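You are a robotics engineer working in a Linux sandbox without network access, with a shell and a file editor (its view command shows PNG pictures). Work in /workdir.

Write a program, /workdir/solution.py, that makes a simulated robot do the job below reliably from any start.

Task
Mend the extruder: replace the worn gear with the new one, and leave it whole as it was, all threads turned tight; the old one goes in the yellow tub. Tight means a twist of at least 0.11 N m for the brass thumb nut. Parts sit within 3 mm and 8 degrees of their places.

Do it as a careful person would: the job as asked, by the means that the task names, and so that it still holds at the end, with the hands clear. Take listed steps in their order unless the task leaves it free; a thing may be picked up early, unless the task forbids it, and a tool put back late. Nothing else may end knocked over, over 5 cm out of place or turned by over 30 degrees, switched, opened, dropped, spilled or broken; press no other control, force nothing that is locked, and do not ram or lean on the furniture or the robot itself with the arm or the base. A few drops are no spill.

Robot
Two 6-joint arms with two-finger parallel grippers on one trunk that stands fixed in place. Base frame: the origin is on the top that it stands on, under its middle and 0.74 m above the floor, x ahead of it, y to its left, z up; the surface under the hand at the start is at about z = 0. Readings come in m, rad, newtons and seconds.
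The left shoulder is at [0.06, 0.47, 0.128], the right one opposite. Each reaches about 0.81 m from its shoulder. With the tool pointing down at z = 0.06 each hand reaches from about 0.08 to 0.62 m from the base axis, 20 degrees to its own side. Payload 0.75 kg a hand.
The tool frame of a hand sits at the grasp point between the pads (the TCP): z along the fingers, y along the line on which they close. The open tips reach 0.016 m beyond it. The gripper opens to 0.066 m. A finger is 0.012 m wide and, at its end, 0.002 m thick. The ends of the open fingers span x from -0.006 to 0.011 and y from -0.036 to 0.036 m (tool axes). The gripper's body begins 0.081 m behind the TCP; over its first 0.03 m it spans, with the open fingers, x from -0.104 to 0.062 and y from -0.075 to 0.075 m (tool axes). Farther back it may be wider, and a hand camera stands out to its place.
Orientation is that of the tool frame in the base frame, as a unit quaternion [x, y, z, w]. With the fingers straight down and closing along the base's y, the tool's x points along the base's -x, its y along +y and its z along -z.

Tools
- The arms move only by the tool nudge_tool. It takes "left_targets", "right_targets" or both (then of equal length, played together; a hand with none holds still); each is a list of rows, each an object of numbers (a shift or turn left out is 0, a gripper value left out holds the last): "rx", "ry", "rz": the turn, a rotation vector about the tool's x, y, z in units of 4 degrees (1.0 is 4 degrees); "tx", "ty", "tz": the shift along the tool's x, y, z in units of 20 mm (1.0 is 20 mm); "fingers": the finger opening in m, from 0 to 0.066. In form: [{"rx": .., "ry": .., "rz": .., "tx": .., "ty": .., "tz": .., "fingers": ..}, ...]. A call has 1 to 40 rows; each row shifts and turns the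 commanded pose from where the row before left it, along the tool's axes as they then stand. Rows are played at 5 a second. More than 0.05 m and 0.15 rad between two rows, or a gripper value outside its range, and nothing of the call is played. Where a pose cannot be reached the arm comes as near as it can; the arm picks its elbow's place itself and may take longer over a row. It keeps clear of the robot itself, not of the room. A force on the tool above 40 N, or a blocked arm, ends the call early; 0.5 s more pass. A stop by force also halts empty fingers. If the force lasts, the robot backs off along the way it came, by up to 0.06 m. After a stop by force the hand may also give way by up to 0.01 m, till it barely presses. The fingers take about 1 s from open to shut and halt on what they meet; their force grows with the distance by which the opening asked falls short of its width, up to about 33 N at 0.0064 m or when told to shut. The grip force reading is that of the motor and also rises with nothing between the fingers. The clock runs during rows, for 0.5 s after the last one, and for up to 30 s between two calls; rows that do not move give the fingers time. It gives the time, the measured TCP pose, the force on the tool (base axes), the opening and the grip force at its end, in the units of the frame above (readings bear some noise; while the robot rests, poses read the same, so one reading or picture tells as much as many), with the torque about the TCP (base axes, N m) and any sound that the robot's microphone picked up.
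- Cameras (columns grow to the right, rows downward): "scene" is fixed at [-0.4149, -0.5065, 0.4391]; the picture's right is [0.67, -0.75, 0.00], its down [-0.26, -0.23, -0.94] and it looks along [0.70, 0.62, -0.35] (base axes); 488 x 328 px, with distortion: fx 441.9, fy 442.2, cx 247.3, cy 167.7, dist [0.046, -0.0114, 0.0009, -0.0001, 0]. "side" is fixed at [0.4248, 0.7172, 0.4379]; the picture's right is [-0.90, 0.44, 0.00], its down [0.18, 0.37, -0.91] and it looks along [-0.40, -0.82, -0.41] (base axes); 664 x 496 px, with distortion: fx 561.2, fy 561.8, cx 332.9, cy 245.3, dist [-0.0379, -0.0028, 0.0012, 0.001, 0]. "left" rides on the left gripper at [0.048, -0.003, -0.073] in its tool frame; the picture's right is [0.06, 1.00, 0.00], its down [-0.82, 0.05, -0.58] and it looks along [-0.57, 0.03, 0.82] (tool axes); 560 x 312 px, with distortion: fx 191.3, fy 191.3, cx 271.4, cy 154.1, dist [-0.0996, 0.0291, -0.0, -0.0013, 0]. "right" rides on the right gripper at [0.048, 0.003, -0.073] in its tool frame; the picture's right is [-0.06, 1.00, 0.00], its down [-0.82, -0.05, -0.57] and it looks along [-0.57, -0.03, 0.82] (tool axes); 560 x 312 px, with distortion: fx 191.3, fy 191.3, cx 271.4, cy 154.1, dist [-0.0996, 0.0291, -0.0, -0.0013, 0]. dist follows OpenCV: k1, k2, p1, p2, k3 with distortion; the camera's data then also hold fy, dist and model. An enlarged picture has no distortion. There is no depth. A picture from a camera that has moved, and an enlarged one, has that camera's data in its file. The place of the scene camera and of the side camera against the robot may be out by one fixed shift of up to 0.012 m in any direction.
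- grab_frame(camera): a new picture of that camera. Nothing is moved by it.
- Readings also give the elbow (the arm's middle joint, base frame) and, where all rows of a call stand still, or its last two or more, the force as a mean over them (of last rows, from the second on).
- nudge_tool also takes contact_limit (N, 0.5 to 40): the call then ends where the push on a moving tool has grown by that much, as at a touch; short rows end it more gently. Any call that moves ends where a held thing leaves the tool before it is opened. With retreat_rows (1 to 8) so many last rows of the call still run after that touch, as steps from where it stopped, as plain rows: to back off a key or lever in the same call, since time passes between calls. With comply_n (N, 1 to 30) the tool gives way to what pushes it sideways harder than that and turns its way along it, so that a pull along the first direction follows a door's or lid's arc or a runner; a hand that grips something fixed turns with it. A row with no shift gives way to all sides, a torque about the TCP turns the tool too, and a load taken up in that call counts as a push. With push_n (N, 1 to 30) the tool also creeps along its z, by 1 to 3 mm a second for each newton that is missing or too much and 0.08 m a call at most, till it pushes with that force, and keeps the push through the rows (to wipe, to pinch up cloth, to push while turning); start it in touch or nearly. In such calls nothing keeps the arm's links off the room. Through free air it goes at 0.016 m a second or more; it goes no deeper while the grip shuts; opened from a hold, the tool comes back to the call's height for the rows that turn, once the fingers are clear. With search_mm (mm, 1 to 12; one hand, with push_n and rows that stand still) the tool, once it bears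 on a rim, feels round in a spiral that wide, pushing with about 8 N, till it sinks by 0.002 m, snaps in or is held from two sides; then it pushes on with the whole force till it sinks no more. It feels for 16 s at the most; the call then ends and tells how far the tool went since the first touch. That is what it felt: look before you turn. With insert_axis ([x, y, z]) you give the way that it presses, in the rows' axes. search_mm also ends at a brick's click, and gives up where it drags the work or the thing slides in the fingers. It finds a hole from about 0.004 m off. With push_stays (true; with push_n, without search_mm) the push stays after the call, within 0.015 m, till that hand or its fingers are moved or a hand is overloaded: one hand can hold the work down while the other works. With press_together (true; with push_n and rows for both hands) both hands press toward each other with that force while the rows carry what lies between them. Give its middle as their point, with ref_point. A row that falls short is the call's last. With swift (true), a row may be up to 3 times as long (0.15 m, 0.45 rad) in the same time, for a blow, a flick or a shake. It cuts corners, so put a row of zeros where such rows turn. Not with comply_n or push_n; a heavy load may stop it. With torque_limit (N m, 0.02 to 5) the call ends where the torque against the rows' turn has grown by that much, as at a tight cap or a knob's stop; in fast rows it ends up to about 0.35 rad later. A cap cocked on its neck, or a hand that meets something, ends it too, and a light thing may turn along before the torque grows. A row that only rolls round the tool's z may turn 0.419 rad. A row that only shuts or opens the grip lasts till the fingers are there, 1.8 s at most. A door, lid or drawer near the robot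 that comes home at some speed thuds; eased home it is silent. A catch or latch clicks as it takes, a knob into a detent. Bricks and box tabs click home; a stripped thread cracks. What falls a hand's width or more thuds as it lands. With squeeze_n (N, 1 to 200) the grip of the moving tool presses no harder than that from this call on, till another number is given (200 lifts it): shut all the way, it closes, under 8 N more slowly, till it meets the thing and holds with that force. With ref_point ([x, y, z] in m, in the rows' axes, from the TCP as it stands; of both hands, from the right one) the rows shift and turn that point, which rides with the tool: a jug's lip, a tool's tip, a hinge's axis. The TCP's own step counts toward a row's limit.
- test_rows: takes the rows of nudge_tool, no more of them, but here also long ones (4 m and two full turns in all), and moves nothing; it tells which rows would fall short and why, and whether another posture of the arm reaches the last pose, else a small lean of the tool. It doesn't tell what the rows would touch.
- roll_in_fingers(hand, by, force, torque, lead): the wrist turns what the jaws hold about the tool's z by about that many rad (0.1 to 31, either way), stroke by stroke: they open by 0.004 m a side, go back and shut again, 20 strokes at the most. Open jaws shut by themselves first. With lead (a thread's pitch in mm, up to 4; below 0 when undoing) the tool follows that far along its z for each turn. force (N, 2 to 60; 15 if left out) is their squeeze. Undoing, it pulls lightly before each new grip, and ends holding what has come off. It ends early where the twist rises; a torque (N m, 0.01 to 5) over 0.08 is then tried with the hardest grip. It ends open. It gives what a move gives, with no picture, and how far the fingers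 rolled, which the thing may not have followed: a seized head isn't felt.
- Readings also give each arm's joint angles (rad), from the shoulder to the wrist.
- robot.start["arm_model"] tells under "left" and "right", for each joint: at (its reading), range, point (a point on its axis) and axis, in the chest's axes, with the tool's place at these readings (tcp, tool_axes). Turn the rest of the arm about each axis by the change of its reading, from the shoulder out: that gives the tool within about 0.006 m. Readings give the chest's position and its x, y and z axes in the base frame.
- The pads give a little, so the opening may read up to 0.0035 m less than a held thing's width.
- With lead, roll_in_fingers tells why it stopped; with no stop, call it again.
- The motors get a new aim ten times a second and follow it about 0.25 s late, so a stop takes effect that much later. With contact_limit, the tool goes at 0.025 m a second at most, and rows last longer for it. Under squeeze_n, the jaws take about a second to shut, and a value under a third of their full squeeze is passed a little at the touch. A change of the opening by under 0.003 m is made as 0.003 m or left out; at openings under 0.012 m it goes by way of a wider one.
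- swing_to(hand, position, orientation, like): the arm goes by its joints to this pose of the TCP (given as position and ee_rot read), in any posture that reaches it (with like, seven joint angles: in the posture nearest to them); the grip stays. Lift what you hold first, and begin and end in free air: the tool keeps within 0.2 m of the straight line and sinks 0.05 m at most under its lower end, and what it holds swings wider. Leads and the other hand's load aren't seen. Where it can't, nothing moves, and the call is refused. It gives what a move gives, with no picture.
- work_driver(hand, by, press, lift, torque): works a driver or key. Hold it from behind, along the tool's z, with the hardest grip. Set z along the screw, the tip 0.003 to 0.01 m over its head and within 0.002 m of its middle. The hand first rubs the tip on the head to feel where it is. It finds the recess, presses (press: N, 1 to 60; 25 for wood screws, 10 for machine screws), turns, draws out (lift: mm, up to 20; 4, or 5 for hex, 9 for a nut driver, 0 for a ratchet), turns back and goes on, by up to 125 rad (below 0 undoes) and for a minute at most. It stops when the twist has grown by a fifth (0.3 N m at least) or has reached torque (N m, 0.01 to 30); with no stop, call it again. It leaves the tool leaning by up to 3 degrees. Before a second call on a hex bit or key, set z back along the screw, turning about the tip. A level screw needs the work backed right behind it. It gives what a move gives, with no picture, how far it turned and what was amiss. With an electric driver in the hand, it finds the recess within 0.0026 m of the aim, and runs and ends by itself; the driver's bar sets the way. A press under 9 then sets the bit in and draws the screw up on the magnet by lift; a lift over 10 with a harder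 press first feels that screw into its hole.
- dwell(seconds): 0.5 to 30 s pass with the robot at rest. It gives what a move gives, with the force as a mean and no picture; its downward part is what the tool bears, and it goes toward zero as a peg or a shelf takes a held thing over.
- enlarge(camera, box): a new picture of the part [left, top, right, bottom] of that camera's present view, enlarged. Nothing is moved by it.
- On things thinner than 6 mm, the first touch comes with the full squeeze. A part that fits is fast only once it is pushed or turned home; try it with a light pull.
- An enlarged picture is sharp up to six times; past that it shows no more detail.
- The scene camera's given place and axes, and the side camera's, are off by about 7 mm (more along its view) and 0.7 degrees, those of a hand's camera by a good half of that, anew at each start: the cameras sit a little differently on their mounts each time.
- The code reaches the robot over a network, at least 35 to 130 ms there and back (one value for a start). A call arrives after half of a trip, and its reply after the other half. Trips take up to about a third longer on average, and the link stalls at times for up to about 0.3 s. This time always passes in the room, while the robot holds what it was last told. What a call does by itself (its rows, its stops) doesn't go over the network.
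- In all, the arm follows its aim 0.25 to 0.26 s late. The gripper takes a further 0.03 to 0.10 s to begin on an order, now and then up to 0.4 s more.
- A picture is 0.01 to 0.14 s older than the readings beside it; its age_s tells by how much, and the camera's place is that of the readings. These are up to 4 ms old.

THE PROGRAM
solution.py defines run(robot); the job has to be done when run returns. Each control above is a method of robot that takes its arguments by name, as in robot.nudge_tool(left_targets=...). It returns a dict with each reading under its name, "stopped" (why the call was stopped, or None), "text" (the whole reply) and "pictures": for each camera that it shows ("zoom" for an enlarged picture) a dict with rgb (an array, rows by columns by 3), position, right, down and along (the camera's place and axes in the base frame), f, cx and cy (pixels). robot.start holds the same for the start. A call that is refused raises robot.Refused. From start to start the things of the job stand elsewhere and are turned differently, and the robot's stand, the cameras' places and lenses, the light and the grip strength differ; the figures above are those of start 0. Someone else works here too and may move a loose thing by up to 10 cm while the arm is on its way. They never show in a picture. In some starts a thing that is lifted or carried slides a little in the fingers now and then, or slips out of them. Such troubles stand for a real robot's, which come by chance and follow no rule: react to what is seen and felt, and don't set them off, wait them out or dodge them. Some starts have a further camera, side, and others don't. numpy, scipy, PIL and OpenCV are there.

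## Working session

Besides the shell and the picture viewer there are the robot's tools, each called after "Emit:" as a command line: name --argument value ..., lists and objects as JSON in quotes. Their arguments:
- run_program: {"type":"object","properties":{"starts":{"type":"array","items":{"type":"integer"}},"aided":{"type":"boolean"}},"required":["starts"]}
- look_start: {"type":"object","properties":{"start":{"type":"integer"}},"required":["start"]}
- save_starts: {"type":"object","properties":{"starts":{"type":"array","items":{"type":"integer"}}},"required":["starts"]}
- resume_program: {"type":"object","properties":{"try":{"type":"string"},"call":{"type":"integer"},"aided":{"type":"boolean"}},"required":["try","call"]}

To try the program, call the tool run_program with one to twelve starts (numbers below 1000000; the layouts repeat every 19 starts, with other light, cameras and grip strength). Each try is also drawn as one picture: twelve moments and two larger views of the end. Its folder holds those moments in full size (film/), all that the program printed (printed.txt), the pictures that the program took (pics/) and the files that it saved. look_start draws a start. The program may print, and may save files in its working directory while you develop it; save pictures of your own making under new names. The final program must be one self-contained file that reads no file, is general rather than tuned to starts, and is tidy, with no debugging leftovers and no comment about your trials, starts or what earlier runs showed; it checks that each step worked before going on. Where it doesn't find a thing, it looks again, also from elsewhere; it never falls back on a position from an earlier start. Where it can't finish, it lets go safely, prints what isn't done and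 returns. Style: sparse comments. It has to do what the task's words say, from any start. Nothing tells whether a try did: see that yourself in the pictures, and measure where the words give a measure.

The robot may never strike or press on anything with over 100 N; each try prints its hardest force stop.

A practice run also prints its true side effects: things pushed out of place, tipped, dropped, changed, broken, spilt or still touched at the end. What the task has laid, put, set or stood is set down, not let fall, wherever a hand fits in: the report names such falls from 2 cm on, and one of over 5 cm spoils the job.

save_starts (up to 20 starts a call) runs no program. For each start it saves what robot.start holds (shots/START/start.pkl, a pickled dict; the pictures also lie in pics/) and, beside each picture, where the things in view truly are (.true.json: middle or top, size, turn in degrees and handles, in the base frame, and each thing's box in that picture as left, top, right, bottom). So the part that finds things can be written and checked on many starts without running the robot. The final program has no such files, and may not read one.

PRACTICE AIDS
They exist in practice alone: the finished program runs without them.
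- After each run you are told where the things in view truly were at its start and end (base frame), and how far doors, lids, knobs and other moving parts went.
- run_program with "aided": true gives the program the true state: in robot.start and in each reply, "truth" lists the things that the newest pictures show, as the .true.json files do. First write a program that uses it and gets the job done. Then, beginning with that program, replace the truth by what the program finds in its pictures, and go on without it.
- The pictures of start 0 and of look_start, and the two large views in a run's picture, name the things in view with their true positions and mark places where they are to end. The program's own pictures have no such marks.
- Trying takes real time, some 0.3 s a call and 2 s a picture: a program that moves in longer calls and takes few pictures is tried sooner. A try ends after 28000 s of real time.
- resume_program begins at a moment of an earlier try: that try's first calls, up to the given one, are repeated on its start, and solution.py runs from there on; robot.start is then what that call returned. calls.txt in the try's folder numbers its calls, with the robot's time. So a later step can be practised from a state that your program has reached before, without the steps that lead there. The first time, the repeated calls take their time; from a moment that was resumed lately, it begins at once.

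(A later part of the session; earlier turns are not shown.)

View /workdir/pics/scenes_a.png

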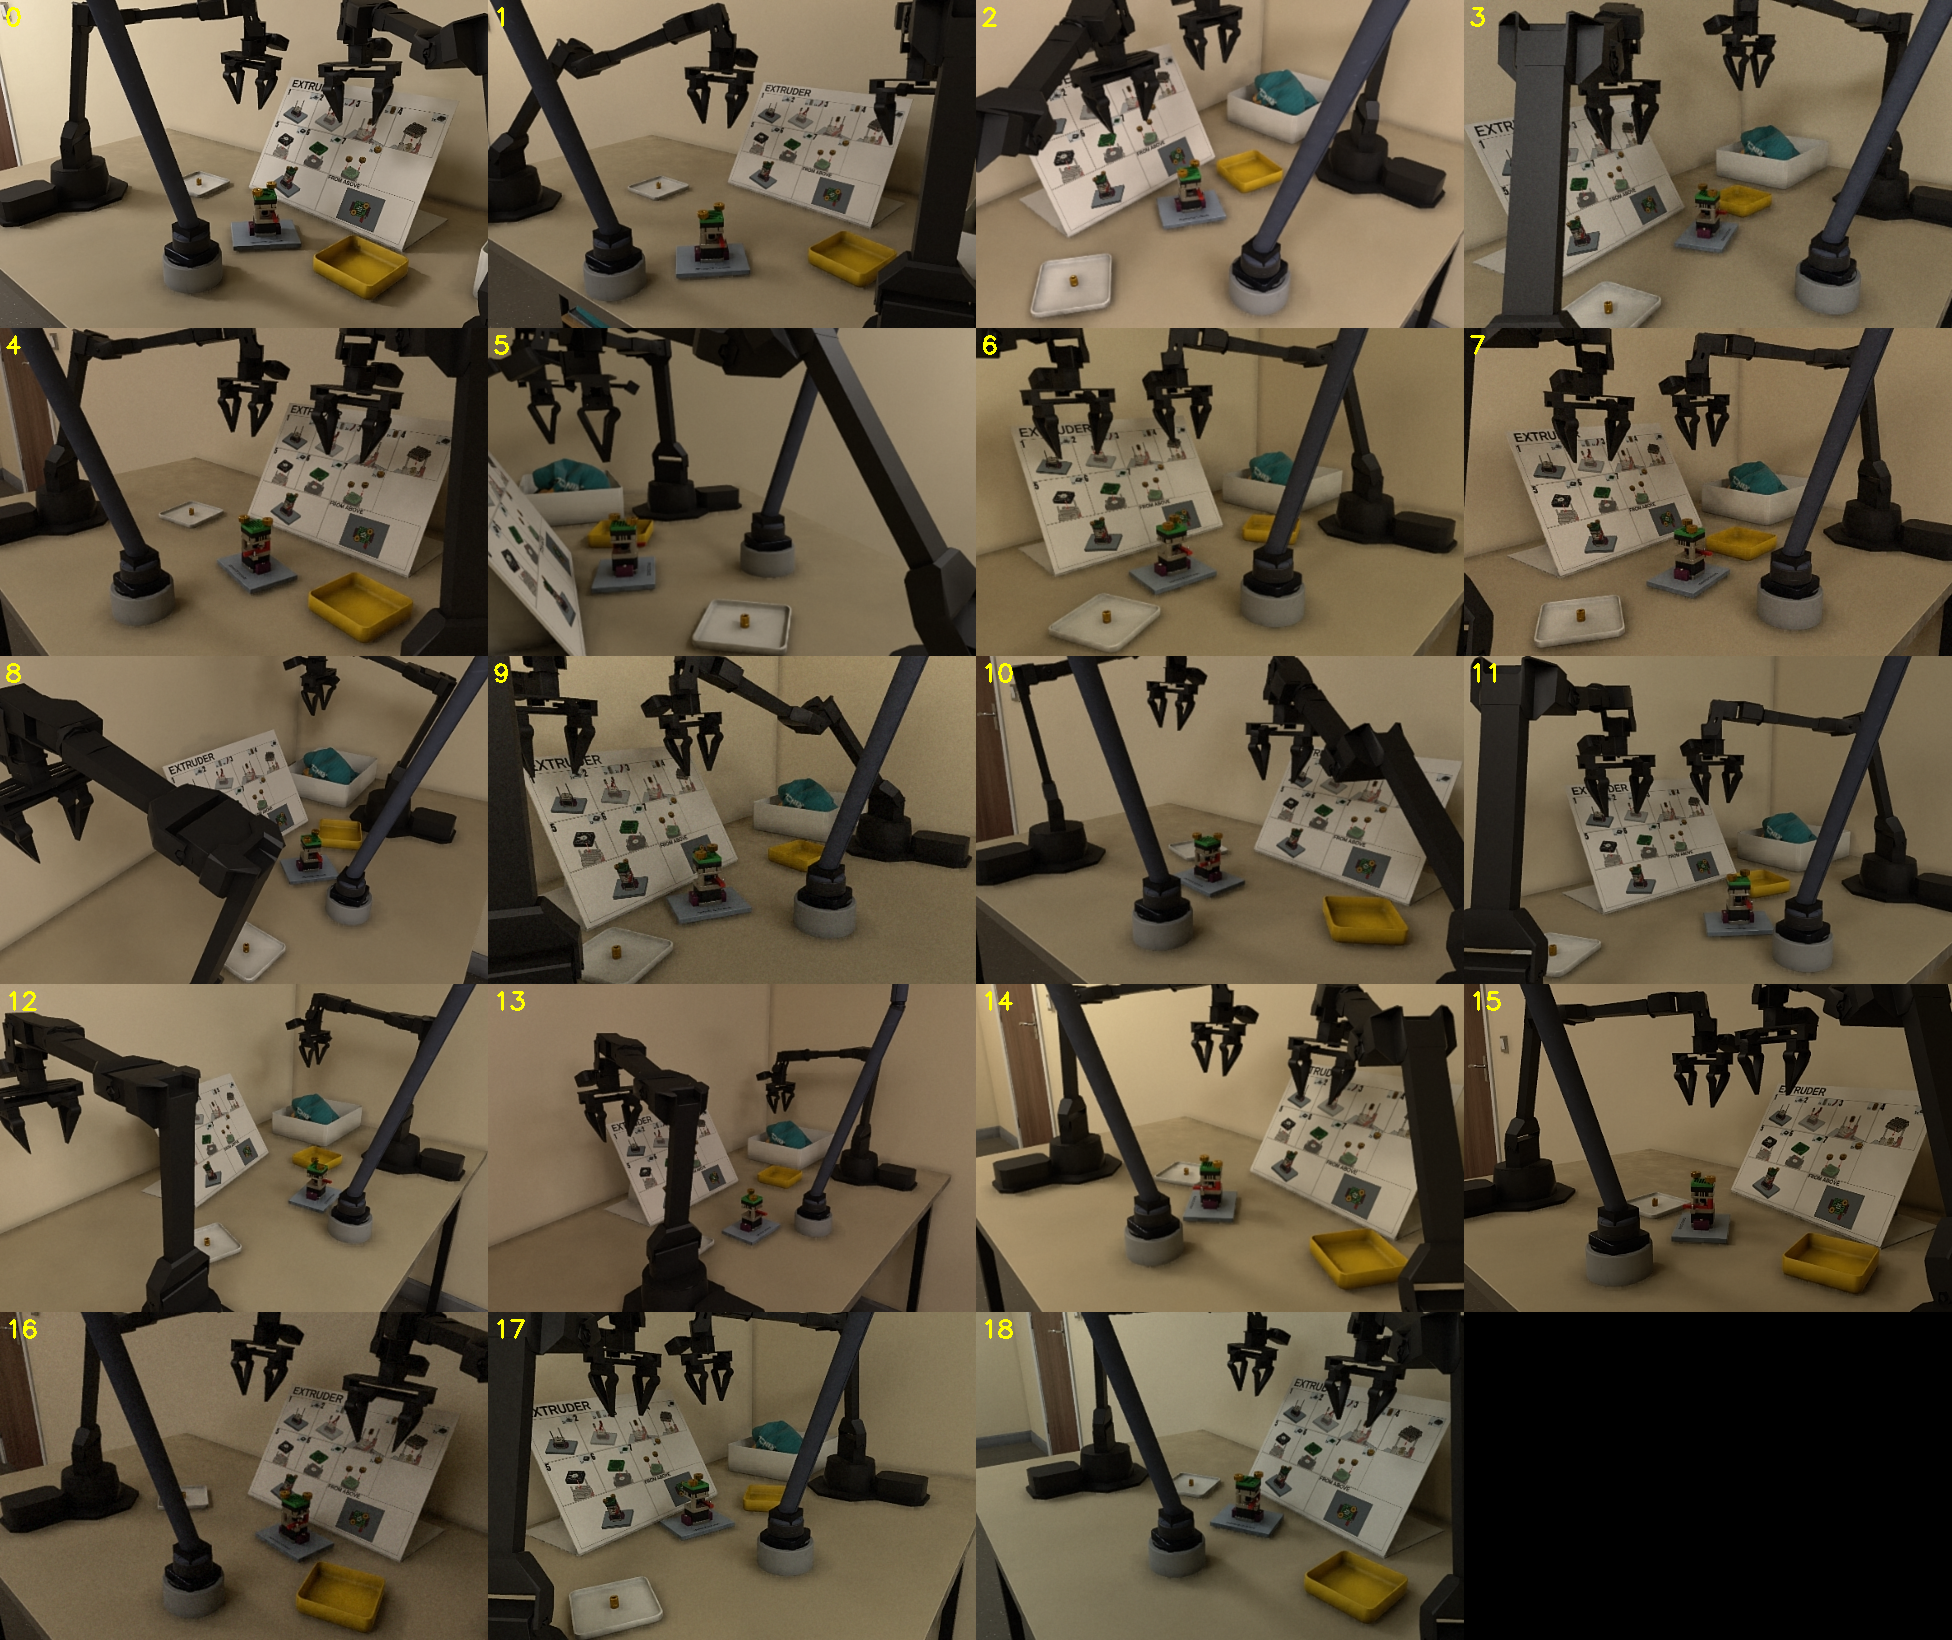

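```bash
cd /workdir; cat > solution.py <<'EOF'
import numpy as np, cv2, pickle
from scipy.spatial.transform import Rotation as Rot

def save(name, pic):
    cv2.imwrite(name+'.png', cv2.cvtColor(pic['rgb'], cv2.COLOR_RGB2BGR))
    pickle.dump(pic, open(name+'.pkl','wb'))

def run(robot):
    print(robot.start.keys())
    print(dir(robot))
    r = robot.enlarge(camera='scene', box=[245,70,465,255]); print(r['text']); print({k:v for k,v in r['pictures']['zoom'].items() if k!='rgb'}, r['pictures']['zoom']['rgb'].shape)
    save('leaf', r['pictures']['zoom'])
    r = robot.enlarge(camera='scene', box=[225,178,307,255]); print({k:v for k,v in r['pictures']['zoom'].items() if k!='rgb'}, r['pictures']['zoom']['rgb'].shape)
    save('ext_scene', r['pictures']['zoom'])
    r = robot.enlarge(camera='side', box=[195,215,310,325]); print({k:v for k,v in r['pictures']['zoom'].items() if k!='rgb'}, r['pictures']['zoom']['rgb'].shape)
    save('ext_side', r['pictures']['zoom'])
    r = robot.nudge_tool(left_targets=[{'tx':0}]); print(r['text']); print(r.keys(), r['pictures'].keys())
    r = robot.grab_frame(camera='left'); print(r['text']); print(r.keys(), r['pictures'].keys())
    r = robot.test_rows(left_targets=[{'tx':3}]); print(r)
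EOF
```

```text
(no output)
```

Emit:
run_program --starts '[0]' --aided true

```text
start 0: the program ran to its end; ended at 1 s after 6 calls; force stops 0; side effects: none; picture: runs/002_start0/film.png
truly, at the start (base frame, m): extruder motor middle [0.184, -0.008, 0.053], turned -44.0 degrees; idler lever middle [0.19, -0.024, 0.06], turned -44.0 degrees; aluminium spacer middle [0.162, -0.008, 0.06], turned -44.0 degrees; heat sink middle [0.184, -0.008, 0.076], turned -44.0 degrees; cooling fan middle [0.184, -0.008, 0.087], turned -44.0 degrees; fan guard middle [0.184, -0.008, 0.095], turned -44.0 degrees; new gear middle [0.281, 0.289, 0.012], turned -87.0 degrees; brass thumb nut middle [0.162, -0.008, 0.104], turned -44.0 degrees; brass thumb nut middle [0.206, -0.007, 0.104], turned -44.0 degrees; worn gear middle [0.184, -0.008, 0.06], turned -44.0 degrees; yellow tub top [0.196, -0.211, 0.004], turned -97.0 degrees; extruder leaflet middle [0.424, -0.04, 0.133], turned -96.0 degrees; spare part dish middle [0.281, 0.289, 0.006], turned -87.0 degrees; yellow tub middle [0.196, -0.211, 0.015], turned -97.0 degrees; teal t-shirt middle [0.357, -0.502, 0.048], its own corners (two of the hem, then the upper outer ends) [[0.263, -0.511, 0.007], [0.368, -0.483, 0.006], [0.277, -0.631, 0.016], [0.288, -0.443, 0.005]], the middle of its top edge [0.468, -0.535, 0.009], 12% lying open
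truly, at the end (base frame, m): extruder motor middle [0.184, -0.008, 0.053], turned -44.0 degrees; idler lever middle [0.19, -0.024, 0.06], turned -44.0 degrees; aluminium spacer middle [0.162, -0.008, 0.06], turned -44.0 degrees; heat sink middle [0.184, -0.008, 0.076], turned -44.0 degrees; cooling fan middle [0.184, -0.008, 0.087], turned -44.0 degrees; fan guard middle [0.184, -0.008, 0.095], turned -44.0 degrees; new gear middle [0.281, 0.289, 0.012], turned -87.0 degrees; brass thumb nut middle [0.162, -0.008, 0.104], turned -44.0 degrees; brass thumb nut middle [0.206, -0.007, 0.104], turned -44.0 degrees; worn gear middle [0.184, -0.008, 0.06], turned -44.0 degrees; yellow tub top [0.196, -0.211, 0.004], turned -97.0 degrees; extruder leaflet middle [0.424, -0.04, 0.133], turned -96.0 degrees; spare part dish middle [0.281, 0.289, 0.006], turned -87.0 degrees; yellow tub middle [0.196, -0.211, 0.015], turned -97.0 degrees; teal t-shirt middle [0.357, -0.502, 0.048], its own corners (two of the hem, then the upper outer ends) [[0.263, -0.511, 0.007], [0.368, -0.483, 0.006], [0.277, -0.631, 0.016], [0.288, -0.443, 0.005]], the middle of its top edge [0.468, -0.535, 0.009], 12% lying open
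])
taken
dict_keys(['stopped', 'text', 'taken', 'truth', 'pictures']) dict_keys(['left'])
{'stopped': None, 'text': 'every row is in reach', 'every row is in reach': '', 'truth': [{'name': 'extruder motor', 'centre': [0.184, -0.008, 0.053], 'size': [0.13, 0.1, 0.106], 'yaw': -44.0, 'tilt': 0, 'foot_top_z': [0.0, 0.106]}, {'name': 'idler lever', 'centre': [0.19, -0.024, 0.06], 'size': [0.011, 0.057, 0.02], 'yaw': -44.0, 'tilt': 0, 'foot_top_z': [0.05, 0.07]}, {'name': 'aluminium spacer', 'centre': [0.162, -0.008, 0.06], 'size': [0.011, 0.011, 0.02], 'yaw': -44.0, 'tilt': 0, 'foot_top_z': [0.05, 0.07]}, {'name': 'heat sink', 'centre': [0.184, -0.008, 0.076], 'size': [0.042, 0.042, 0.012], 'yaw': -44.0, 'tilt': 0, 'foot_top_z': [0.07, 0.082]}, {'name': 'cooling fan', 'centre': [0.184, -0.008, 0.087], 'size': [0.042, 0.042, 0.01], 'yaw': -44.0, 'tilt': 0, 'foot_top_z': [0.082, 0.092]}, {'name': 'fan guard', 'centre': [0.184, -0.008, 0.095], 'size': [0.042, 0.042, 0.006], 'yaw': -44.0, 'tilt': 0, 'foot_top_z': [0.092, 0.098]}, {'name': 'new gear', 'centre': [0.281, 0.289, 0.012], 'size': [0.012, 0.012, 0.016], 'yaw': -87.0, 'tilt': 0, 'foot_top_z': [0.004, 0.02]}, {'name': 'brass thumb nut', 'centre': [0.162, -0.008, 0.104], 'size': [0.02, 0.02, 0.013], 'yaw': -44.0, 'tilt': 0, 'foot_top_z': [0.098, 0.111]}, {'name': 'brass thumb nut', 'centre': [0.206, -0.007, 0.104], 'size': [0.02, 0.02, 0.013], 'yaw': -44.0, 'tilt': 0, 'foot_top_z': [0.098, 0.111]}, {'name': 'worn gear', 'centre': [0.184, -0.008, 0.06], 'size': [0.012, 0.012, 0.016], 'yaw': -44.0, 'tilt': 0, 'foot_top_z': [0.052, 0.068]}, {'name': 'yellow tub', 'top': [0.196, -0.211, 0.004], 'size': [0.108, 0.108], 'yaw': -97.0}, {'name': 'extruder leaflet', 'centre': [0.424, -0.04, 0.133], 'size': [0.42, 0.193, 0.265], 'yaw':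 -96.0, 'tilt': 0, 'foot_top_z': [0.0, 0.265]}, {'name': 'spare part dish', 'centre': [0.281, 0.289, 0.006], 'size': [0.12, 0.12, 0.012], 'yaw': -87.0, 'tilt': 0, 'foot_top_z': [0.0, 0.012]}, {'name': 'yellow tub', 'centre': [0.196, -0.211, 0.015], 'size': [0.12, 0.12, 0.03], 'yaw': -97.0, 'tilt': 0, 'foot_top_z': [0.0, 0.03]}, {'name': 'teal t-shirt', 'centre': [0.357, -0.502, 0.048], 'corners': [[0.267, -0.431, 0.007], [0.293, -0.65, 0.011], [0.442, -0.603, 0.006], [0.421, -0.427, 0.065]], 'top_z': 0.148, 'own_corners': [[0.263, -0.511, 0.007], [0.368, -0.483, 0.006], [0.277, -0.631, 0.016], [0.288, -0.443, 0.005]], 'lies_open': 0.12, 'neck': [0.468, -0.535, 0.009]}], 'pictures': {}}
```

```bash
cd /workdir; ls -R runs/002_start0; cut -c1-400 runs/002_start0/printed.txt | head -60; cat runs/002_start0/calls.txt
```

```text
runs/002_start0:
calls.txt
ext_scene.pkl
ext_scene.png
ext_side.pkl
ext_side.png
film
film.png
leaf.pkl
leaf.png
pics
printed.txt
solution.py

runs/002_start0/film:
00_0s.png
01_0s.png
02_0s.png
03_0s.png
04_0s.png
05_0s.png
06_1s.png
07_1s.png
08_1s.png
09_1s.png
10_1s.png
11_1s.png

runs/002_start0/pics:
000_left.json
000_left.png
000_right.json
000_right.png
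000_scene.json
000_scene.png
000_side.json
000_side.png
001_zoom.json
001_zoom.png
002_zoom.json
002_zoom.png
003_zoom.json
003_zoom.png
005_left.json
005_left.png
dict_keys(['stopped', 'text', 'time', 'left_position', 'left_ee_rot', 'left_force', 'left_wrist_torque', 'left_width', 'left_gripper_force', 'left_joint angles', 'left_elbow', 'right_position', 'right_ee_rot', 'right_force', 'right_wrist_torque', 'right_width', 'right_gripper_force', 'right_joint angles', 'right_elbow', 'chest position', 'chest axes', 'truth', 'pictures', 'arm_model'])
['Refused', '__class__', '__delattr__', '__dict__', '__dir__', '__doc__', '__eq__', '__firstlineno__', '__format__', '__ge__', '__getattr__', '__getattribute__', '__getstate__', '__gt__', '__hash__', '__init__', '__init_subclass__', '__le__', '__lt__', '__module__', '__ne__', '__new__', '__reduce__', '__reduce_ex__', '__repr__', '__setattr__', '__sizeof__', '__static_attributes__', '__str__', '__s
1.78 times; it has an f, cx and cy of its own
{'position': array([-0.4149, -0.5065,  0.4391]), 'right': array([ 0.6663, -0.7457,  0.    ]), 'down': array([-0.2616, -0.2337, -0.9365]), 'along': array([ 0.6983,  0.624 , -0.3508]), 'f': 784.4, 'cx': 54.7, 'cy': 172.9, 'age_s': 0.114} (327, 488, 3)
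{'position': array([-0.4149, -0.5065,  0.4391]), 'right': array([ 0.6663, -0.7457,  0.    ]), 'down': array([-0.2616, -0.2337, -0.9365]), 'along': array([ 0.6983,  0.624 , -0.3508]), 'f': 1885.5, 'cx': 164.3, 'cy': -43.8, 'age_s': 0.114} (327, 488, 3)
{'position': array([0.4248, 0.7172, 0.4379]), 'right': array([-0.8981,  0.4398,  0.    ]), 'down': array([ 0.1808,  0.3692, -0.9116]), 'along': array([-0.4009, -0.8187, -0.4111]), 'f': 2536.4, 'cx': 696.5, 'cy': 137.2, 'age_s': 0.137} (498, 664, 3)
time: 1.1
left_position: [0.3185, 0.1529, 0.2387]
left_ee_rot: [0.003, 1.0, 0.009, -0.007]
left_force: [-1.9, 1.6, -1.3]
left_mean force: [1.54, -1.54, 1.29]
left_wrist_torque: [-0.11, -0.02, 0.0]
left_width: 0.0659
left_gripper_force: 0.0
left_joint angles: [0.887, 0.188, 0.0, 1.293, 0.0, 1.682, 0.88]
left_elbow: [0.1319, 0.381, 0.412]
right_position: [0.3346, -0.109, 0.2387]
right_ee_rot: [-0.005, 1.0, -0.01, -0.005]
right_force: [-0.3, -1.4, -0.6]
right_mean force: [-0.37, -1.08, -0.98]
right_wrist_torque: [0.08, 0.01, 0.03]
right_width: 0.0659
right_gripper_force: 0.0
right_joint angles: [0.922, 0.363, 0.0, 1.035, -0.002, 1.765, 0.911]
right_elbow: [0.1579, -0.3409, 0.387]
left joints allow a turn about the tool's z of: [3.84, -2.094]
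chest position: [-0.0, 0.0001, 0.1279]
chest axes: [[1.0, 0.0, 0.0], [0.0, 1.0, 0.0], [0.0, 0.0, 1.0]]
dict_keys(['stopped', 'text', 'time', 'left_position', 'left_ee_rot', 'left_force', 'left_mean force', 'left_wrist_torque', 'left_width', 'left_gripper_force', 'left_joint angles', 'left_elbow', 'right_position', 'right_ee_rot', 'right_force', 'right_mean force', 'right_wrist_torque', 'right_width', 'right_gripper_force', 'right_joint angles', 'right_elbow', "left joints allow a turn about the too
taken
dict_keys(['stopped', 'text', 'taken', 'truth', 'pictures']) dict_keys(['left'])
{'stopped': None, 'text': 'every row is in reach', 'every row is in reach': '', 'truth': [{'name': 'extruder motor', 'centre': [0.184, -0.008, 0.053], 'size': [0.13, 0.1, 0.106], 'yaw': -44.0, 'tilt': 0, 'foot_top_z': [0.0, 0.106]}, {'name': 'idler lever', 'centre': [0.19, -0.024, 0.06], 'size': [0.011, 0.057, 0.02], 'yaw': -44.0, 'tilt': 0, 'foot_top_z': [0.05, 0.07]}, {'name': 'aluminium spacer'
1 0.1 s enlarge
2 0.2 s enlarge
3 0.3 s enlarge
4 1.1 s nudge_tool
5 1.2 s grab_frame
6 1.3 s test_rows
```

View /workdir/runs/002_start0/leaf.png

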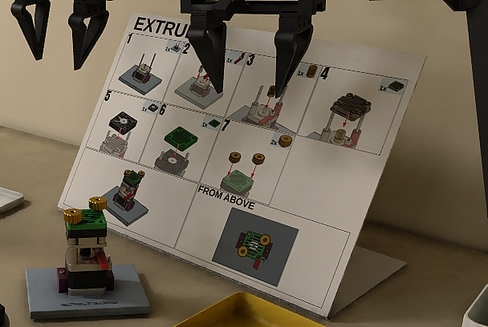

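View /workdir/runs/002_start0/ext_scene.png

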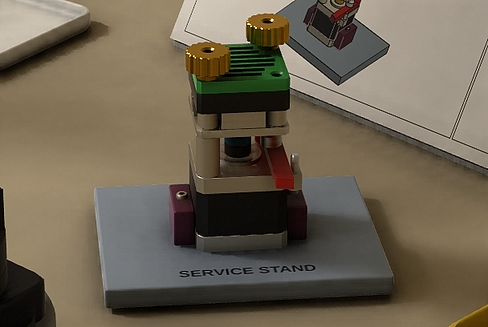

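View /workdir/runs/002_start0/ext_side.png

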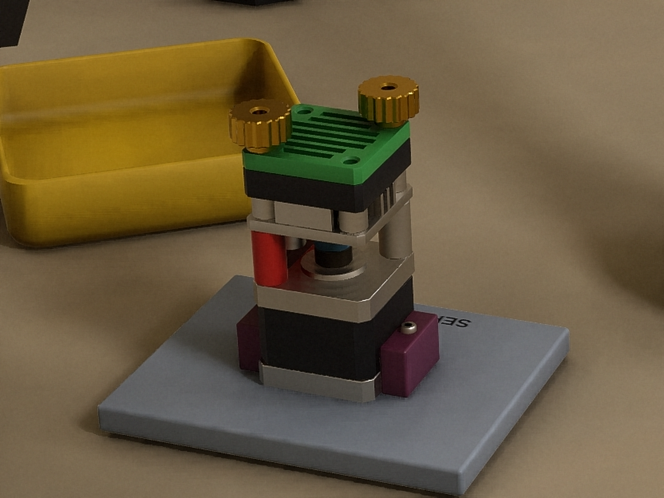

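```bash
cd /workdir; cat > solution.py <<'EOF'
import numpy as np, cv2, pickle
from scipy.spatial.transform import Rotation as Rot

def save(name, pic):
    cv2.imwrite(name+'.png', cv2.cvtColor(pic['rgb'], cv2.COLOR_RGB2BGR))
    pickle.dump(pic, open(name+'.pkl','wb'))

def down(yaw):
    return Rot.from_euler('z', yaw, degrees=True)*Rot.from_quat([0,1,0,0])

def run(robot):
    r = robot.swing_to(hand='left', position=[0.25,0.35,0.28], orientation=list(down(0).as_quat())); print(r['text'])
    r = robot.swing_to(hand='right', position=[0.25,-0.35,0.28], orientation=list(down(0).as_quat())); print(r['text'])
    i=0
    for y in (85,125,165):
        for x in (270,320,370):
            r = robot.enlarge(camera='scene', box=[x,y,x+81,y+55])
            save('leaf%d'%i, r['pictures']['zoom']); i+=1
EOF
```

```text
(no output)
```

Emit:
run_program --starts '[0]'

```text
start 0: the program ran to its end; ended at 4 s after 11 calls; force stops 0; side effects: none; picture: runs/003_start0/film.png
truly, at the start (base frame, m): extruder motor middle [0.184, -0.008, 0.053], turned -44.0 degrees; idler lever middle [0.19, -0.024, 0.06], turned -44.0 degrees; aluminium spacer middle [0.162, -0.008, 0.06], turned -44.0 degrees; heat sink middle [0.184, -0.008, 0.076], turned -44.0 degrees; cooling fan middle [0.184, -0.008, 0.087], turned -44.0 degrees; fan guard middle [0.184, -0.008, 0.095], turned -44.0 degrees; new gear middle [0.281, 0.289, 0.012], turned -87.0 degrees; brass thumb nut middle [0.162, -0.008, 0.104], turned -44.0 degrees; brass thumb nut middle [0.206, -0.007, 0.104], turned -44.0 degrees; worn gear middle [0.184, -0.008, 0.06], turned -44.0 degrees; yellow tub top [0.196, -0.211, 0.004], turned -97.0 degrees; extruder leaflet middle [0.424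, -0.04, 0.133], turned -96.0 degrees; spare part dish middle [0.281, 0.289, 0.006], turned -87.0 degrees; yellow tub middle [0.196, -0.211, 0.015], turned -97.0 degrees; teal t-shirt middle [0.357, -0.502, 0.048], its own corners (two of the hem, then the upper outer ends) [[0.263, -0.511, 0.007], [0.368, -0.483, 0.006], [0.277, -0.631, 0.016], [0.288, -0.443, 0.005]], the middle of its top edge [0.468, -0.535, 0.009], 12% lying open
truly, at the end (base frame, m): extruder motor middle [0.184, -0.008, 0.053], turned -44.0 degrees; idler lever middle [0.19, -0.024, 0.06], turned -44.0 degrees; aluminium spacer middle [0.162, -0.008, 0.06], turned -44.0 degrees; heat sink middle [0.184, -0.008, 0.076], turned -44.0 degrees; cooling fan middle [0.184, -0.008, 0.087], turned -44.0 degrees; fan guard middle [0.184, -0.008, 0.095], turned -44.0 degrees; new gear middle [0.281, 0.289, 0.012], turned -87.0 degrees; brass thumb nut middle [0.162, -0.008, 0.104], turned -44.0 degrees; brass thumb nut middle [0.206, -0.007, 0.104], turned -44.0 degrees; worn gear middle [0.184, -0.008, 0.06], turned -44.0 degrees; yellow tub top [0.196, -0.211, 0.004], turned -97.0 degrees; spare part dish middle [0.281, 0.289, 0.006], turned -87.0 degrees; teal t-shirt middle [0.357, -0.502, 0.048], its own corners (two of the hem, then the upper outer ends) [[0.263, -0.511, 0.007], [0.368, -0.483, 0.006], [0.277, -0.631, 0.016], [0.288, -0.443, 0.005]], the middle of its top edge [0.468, -0.535, 0.009], 12% lying open; yellow tub middle [0.196, -0.211, 0.015], turned -97.0 degrees; wash basket middle [0.365, -0.525, 0.043], turned -90.0 degrees; extruder leaflet middle [0.424, -0.04, 0.133], turned -96.0 degrees
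time: 1.5
left_position: [0.2513, 0.3478, 0.2769]
left_ee_rot: [-0.001, 1.0, 0.004, -0.006]
left_force: [4.3, -3.7, 4.9]
left_wrist_torque: [-0.11, -0.08, 0.12]
left_width: 0.0659
left_gripper_force: 0.1
left_joint angles: [0.567, -0.414, 0.0, 1.817, 0.002, 1.752, 0.567]
left_elbow: [0.0041, 0.505, 0.4271]
right_position: [0.3346, -0.109, 0.2388]
right_ee_rot: [-0.004, 1.0, -0.01, -0.005]
right_force: [-0.9, -2.8, -1.5]
right_wrist_torque: [0.06, 0.06, 0.01]
right_width: 0.0659
right_gripper_force: 0.0
right_joint angles: [0.922, 0.363, 0.0, 1.035, -0.002, 1.765, 0.911]
right_elbow: [0.1579, -0.3409, 0.387]
chest position: [-0.0, 0.0001, 0.1279]
chest axes: [[1.0, 0.0, 0.0], [0.0, 1.0, 0.0], [0.0, 0.0, 1.0]]
time: 3.1
left_position: [0.2508, 0.3481, 0.2765]
left_ee_rot: [-0.001, 1.0, 0.004, -0.007]
left_force: [4.0, -4.7, 4.0]
left_wrist_torque: [-0.07, -0.04, 0.14]
left_width: 0.0659
left_gripper_force: 0.1
left_joint angles: [0.567, -0.414, 0.0, 1.819, 0.002, 1.752, 0.567]
left_elbow: [0.0038, 0.5058, 0.427]
right_position: [0.2514, -0.3479, 0.2769]
right_ee_rot: [0.0, 1.0, -0.004, -0.007]
right_force: [4.3, 5.3, 4.7]
right_wrist_torque: [-0.04, 0.07, -0.09]
right_width: 0.0659
right_gripper_force: 0.1
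right_joint angles: [0.567, -0.412, 0.0, 1.815, 0.002, 1.754, 0.567]
right_elbow: [0.005, -0.5051, 0.4271]
chest position: [-0.0, 0.0001, 0.1279]
chest axes: [[1.0, -0.0001, 0.0], [0.0001, 1.0, 0.0], [0.0, 0.0, 1.0]]
```

```bash
cd /workdir; python3 -c "
import cv2,numpy as np
ims=[cv2.imread(f'runs/003_start0/leaf{i}.png') for i in range(9)]
cv2.imwrite('pics/leaf.png',np.vstack([np.hstack(ims[i*3:i*3+3]) for i in range(3)]))
"
```

```text
(no output)
```

View /workdir/pics/leaf.png

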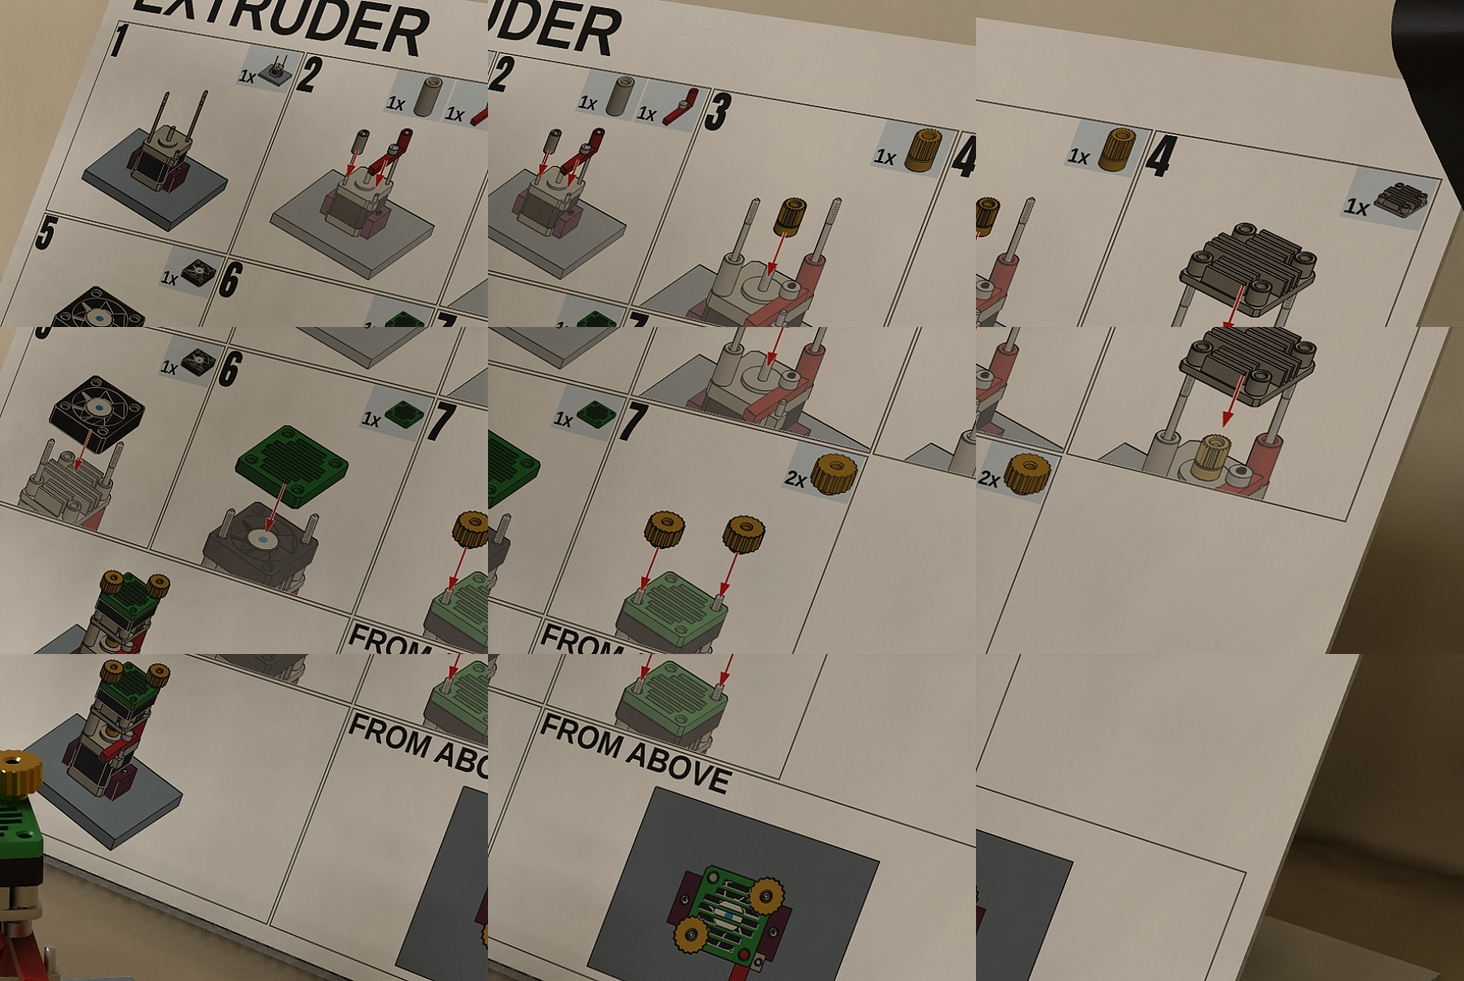

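```bash
cd /workdir; mkdir -p dev; cat > dev/base0.py <<'EOF'
import numpy as np, cv2, pickle, time
from scipy.spatial.transform import Rotation as Rot
np.set_printoptions(precision=4, suppress=True, linewidth=200)

def save(name, pic, extra=None):
    cv2.imwrite(name+'.png', cv2.cvtColor(pic['rgb'], cv2.COLOR_RGB2BGR))
    pic=dict(pic); pic['extra']=extra
    pickle.dump(pic, open(name+'.pkl','wb'))

def down(yaw):
    return Rot.from_euler('z', yaw, degrees=True)*Rot.from_quat([0,1,0,0])

class Arm:
    def __init__(s, robot, h):
        s.robot=robot; s.h=h; s.upd(robot.start); s.cp=s.p.copy(); s.cR=s.R
    def upd(s, r):
        s.r=r; s.p=np.array(r[s.h+'_position']); s.R=Rot.from_quat(r[s.h+'_ee_rot']); s.w=r[s.h+'_width']; s.f=np.array(r[s.h+'_force'])
    def show(s, tag=''):
        print(tag,'t',s.r['time'],'p',s.p,'err mm',((s.p-s.cp)*1000).round(1),'deg',np.degrees((s.R*s.cR.inv()).as_rotvec()).round(2),'f',s.f,'w',s.w,'stop',s.r['stopped'], list(s.r['pictures']))
    def swing(s,p,R):
        s.upd(s.robot.swing_to(hand=s.h, position=list(map(float,p)), orientation=list(map(float,R.as_quat())))); s.cp=np.array(p,float); s.cR=R
    def go(s,p,R=None,step=0.02,fingers=None,hold=0,**kw):
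        R=s.cR if R is None else R
        p=np.array(p,float)
        rv=(s.cR.inv()*R).as_rotvec()
        n=int(max(1,np.ceil(np.linalg.norm(p-s.cp)/step),np.ceil(np.linalg.norm(rv)/0.12)))
        rows=[]; Rc=s.cR
        for i in range(n):
            t=Rc.inv().apply((p-s.cp)/n)/0.02; r=np.degrees(rv/n)/4
            row=dict(tx=t[0],ty=t[1],tz=t[2],rx=r[0],ry=r[1],rz=r[2])
            row={k:float(v) for k,v in row.items()}
            if fingers is not None: row['fingers']=fingers
            rows.append(row); Rc=Rc*Rot.from_rotvec(rv/n)
        rows+=[{'tx':0.0}]*hold
        s.upd(s.robot.nudge_tool(**{s.h+'_targets':rows},**kw)); s.cp=p; s.cR=R
    def pic(s,name,box=None):
        if box is None: pic=s.robot.grab_frame(camera=s.h)['pictures'][s.h]
        else: pic=s.robot.enlarge(camera=s.h,box=box)['pictures']['zoom']
        save(name,pic,dict(p=s.p,q=s.R.as_quat(),w=s.w,j=s.r[s.h+'_joint angles'])); return pic
EOF
cat dev/base0.py > solution.py; cat >> solution.py <<'EOF'
def run(robot):
    t0=time.time()
    L=Arm(robot,'left'); A=Arm(robot,'right')
    L.swing([0.22,0.35,0.25],down(0)); L.show()
    c=np.array([0.184,-0.008,0])
    A.go(c+[0,0,0.24],down(-44+90)); A.show('above')
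    A.go(A.cp,hold=3); A.show('hold')
    A.pic('a0')
    for z in (0.20,0.16,0.135):
        A.go(c+[0,0,z]); A.show('z'); A.pic('z%d'%(z*1000))
    A.pic('zoom135',[180,20,360,120])
    for ax in range(3):
        for sg in (1,-1):
            for k in range(6):
                d=np.zeros(3); d[ax]=0.001*sg
                A.go(A.cp+d); A.show('step %d %d'%(ax,sg))
    print(time.time()-t0)
    for yaw in (-44,1,46,91):
        A.go(c+[0,0,0.15],down(yaw)); A.show('yaw'); A.pic('y%d'%yaw); A.pic('yz%d'%yaw,[190,10,370,110])
    A.go(A.cp,fingers=0.0,hold=6); A.show(); A.pic('shut'); A.pic('shutz',[226,100,319,152])
    print(time.time()-t0)
EOF
```

```text
(no output)
```

Emit:
run_program --starts '[0]'

```text
start 0: the program ran to its end; ended at 50 s after 62 calls; force stops 0; side effects: none; picture: runs/004_start0/film.png
truly, at the start (base frame, m): extruder motor middle [0.184, -0.008, 0.053], turned -44.0 degrees; idler lever middle [0.19, -0.024, 0.06], turned -44.0 degrees; aluminium spacer middle [0.162, -0.008, 0.06], turned -44.0 degrees; heat sink middle [0.184, -0.008, 0.076], turned -44.0 degrees; cooling fan middle [0.184, -0.008, 0.087], turned -44.0 degrees; fan guard middle [0.184, -0.008, 0.095], turned -44.0 degrees; new gear middle [0.281, 0.289, 0.012], turned -87.0 degrees; brass thumb nut middle [0.162, -0.008, 0.104], turned -44.0 degrees; brass thumb nut middle [0.206, -0.007, 0.104], turned -44.0 degrees; worn gear middle [0.184, -0.008, 0.06], turned -44.0 degrees; yellow tub top [0.196, -0.211, 0.004], turned -97.0 degrees; extruder leaflet middle [0.424, -0.04, 0.133], turned -96.0 degrees; spare part dish middle [0.281, 0.289, 0.006], turned -87.0 degrees; yellow tub middle [0.196, -0.211, 0.015], turned -97.0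 degrees; teal t-shirt middle [0.357, -0.502, 0.048], its own corners (two of the hem, then the upper outer ends) [[0.263, -0.511, 0.007], [0.368, -0.483, 0.006], [0.277, -0.631, 0.016], [0.288, -0.443, 0.005]], the middle of its top edge [0.468, -0.535, 0.009], 12% lying open
truly, at the end (base frame, m): extruder motor middle [0.184, -0.008, 0.053], turned -44.0 degrees; idler lever middle [0.19, -0.024, 0.06], turned -44.0 degrees; aluminium spacer middle [0.162, -0.008, 0.06], turned -44.0 degrees; heat sink middle [0.184, -0.008, 0.076], turned -44.0 degrees; cooling fan middle [0.184, -0.008, 0.087], turned -44.0 degrees; fan guard middle [0.184, -0.008, 0.095], turned -44.0 degrees; new gear middle [0.281, 0.289, 0.012], turned -87.0 degrees; brass thumb nut middle [0.162, -0.008, 0.104], turned -44.0 degrees; brass thumb nut middle [0.206, -0.007, 0.104], turned -44.0 degrees; worn gear middle [0.184, -0.008, 0.06], turned -44.0 degrees; yellow tub top [0.196, -0.211, 0.004], turned -97.0 degrees; extruder leaflet middle [0.424, -0.04, 0.133], turned -96.0 degrees; yellow tub middle [0.196, -0.211, 0.015], turned -97.0 degrees; spare part dish middle [0.281, 0.289, 0.006], turned -87.0 degrees
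0.1329] err mm [ 2.7  1.2 -2.1] deg [-0.23 -0.35 -0.2 ] f [ 2.9 10.1  1.6] w 0.0659 stop None []
step 1 -1 t 28.0 p [ 0.1865 -0.0067  0.1309] err mm [ 2.5  1.3 -4.1] deg [-0.38 -0.28 -0.2 ] f [ 3.6 11.8  1.6] w 0.0659 stop None []
step 2 1 t 28.8 p [ 0.1864 -0.0068  0.1309] err mm [ 2.4  1.2 -5.1] deg [-0.38 -0.28 -0.2 ] f [ 3.7 10.7  2.1] w 0.0659 stop None []
step 2 1 t 29.6 p [ 0.1861 -0.0077  0.1308] err mm [ 2.1  0.3 -6.2] deg [-0.63 -0.27 -0.2 ] f [ 2.9  9.  -0.3] w 0.0659 stop None []
step 2 1 t 30.4 p [ 0.1858 -0.0084  0.1311] err mm [ 1.8 -0.4 -6.9] deg [-0.78 -0.21 -0.2 ] f [ 1.6  4.8 -2.6] w 0.0659 stop None []
step 2 1 t 31.1 p [ 0.1857 -0.0091  0.1312] err mm [ 1.7 -1.1 -7.8] deg [-1.08 -0.09 -0.2 ] f [-0.8 -2.  -4.3] w 0.0659 stop None []
step 2 1 t 31.9 p [ 0.1856 -0.0096  0.1315] err mm [ 1.6 -1.6 -8.5] deg [-1.19 -0.13 -0.2 ] f [-1.1 -1.5 -4.9] w 0.0659 stop None []
step 2 1 t 32.7 p [ 0.1854 -0.01    0.1316] err mm [ 1.4 -2.  -9.4] deg [-1.19 -0.13 -0.2 ] f [ 0.  -1.  -5.9] w 0.0659 stop None []
step 2 -1 t 33.5 p [ 0.1854 -0.0098  0.1318] err mm [ 1.4 -1.8 -8.2] deg [-1.19 -0.13 -0.2 ] f [ 1.   2.3 -2.1] w 0.0659 stop None []
step 2 -1 t 34.3 p [ 0.1854 -0.0097  0.132 ] err mm [ 1.4 -1.7 -7. ] deg [-1.14 -0.24 -0.2 ] f [ 0.4 -1.1 -4.7] w 0.0659 stop None []
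step 2 -1 t 35.0 p [ 0.1856 -0.0088  0.1322] err mm [ 1.6 -0.8 -5.8] deg [-0.83 -0.1  -0.2 ] f [ 2.3  6.2 -1.2] w 0.0659 stop None []
step 2 -1 t 35.8 p [ 0.1857 -0.0086  0.1323] err mm [ 1.7 -0.6 -4.7] deg [-0.78 -0.21 -0.2 ] f [ 1.2  2.  -0.7] w 0.0659 stop None []
step 2 -1 t 36.6 p [ 0.1859 -0.0068  0.1327] err mm [ 1.9  1.2 -3.3] deg [-0.33 -0.39 -0.2 ] f [3.6 9.5 2.1] w 0.0659 stop None []
step 2 -1 t 37.4 p [ 0.1859 -0.0068  0.1326] err mm [ 1.9  1.2 -2.4] deg [-0.33 -0.39 -0.2 ] f [3.  7.5 0.7] w 0.0659 stop None []
33.53016495704651
yaw t 40.8 p [ 0.1848 -0.0099  0.1391] err mm [  0.8  -1.9 -10.9] deg [-1.34  0.05  0.57] f [ 0.4  1.6 -5. ] w 0.0659 stop None []
yaw t 42.9 p [ 0.1862 -0.0078  0.1452] err mm [ 2.2  0.2 -4.8] deg [-0.68 -0.46 -0.66] f [ 2.7  7.7 -0.5] w 0.0659 stop None []
yaw t 45.1 p [ 0.1863 -0.0082  0.1455] err mm [ 2.3 -0.2 -4.5] deg [-0.8  -0.46 -0.82] f [ 0.9  3.1 -1.2] w 0.0659 stop None []
yaw t 47.3 p [ 0.1861 -0.008   0.1457] err mm [ 2.1  0.  -4.3] deg [-0.73 -0.41 -0.35] f [ 1.9  3.3 -1. ] w 0.0659 stop None []
 t 50.2 p [ 0.1858 -0.0081  0.1459] err mm [ 1.8 -0.1 -4.1] deg [-0.73 -0.41 -0.19] f [ 0.1  1.9 -1.3] w 0.0 stop None []
47.22251033782959
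```

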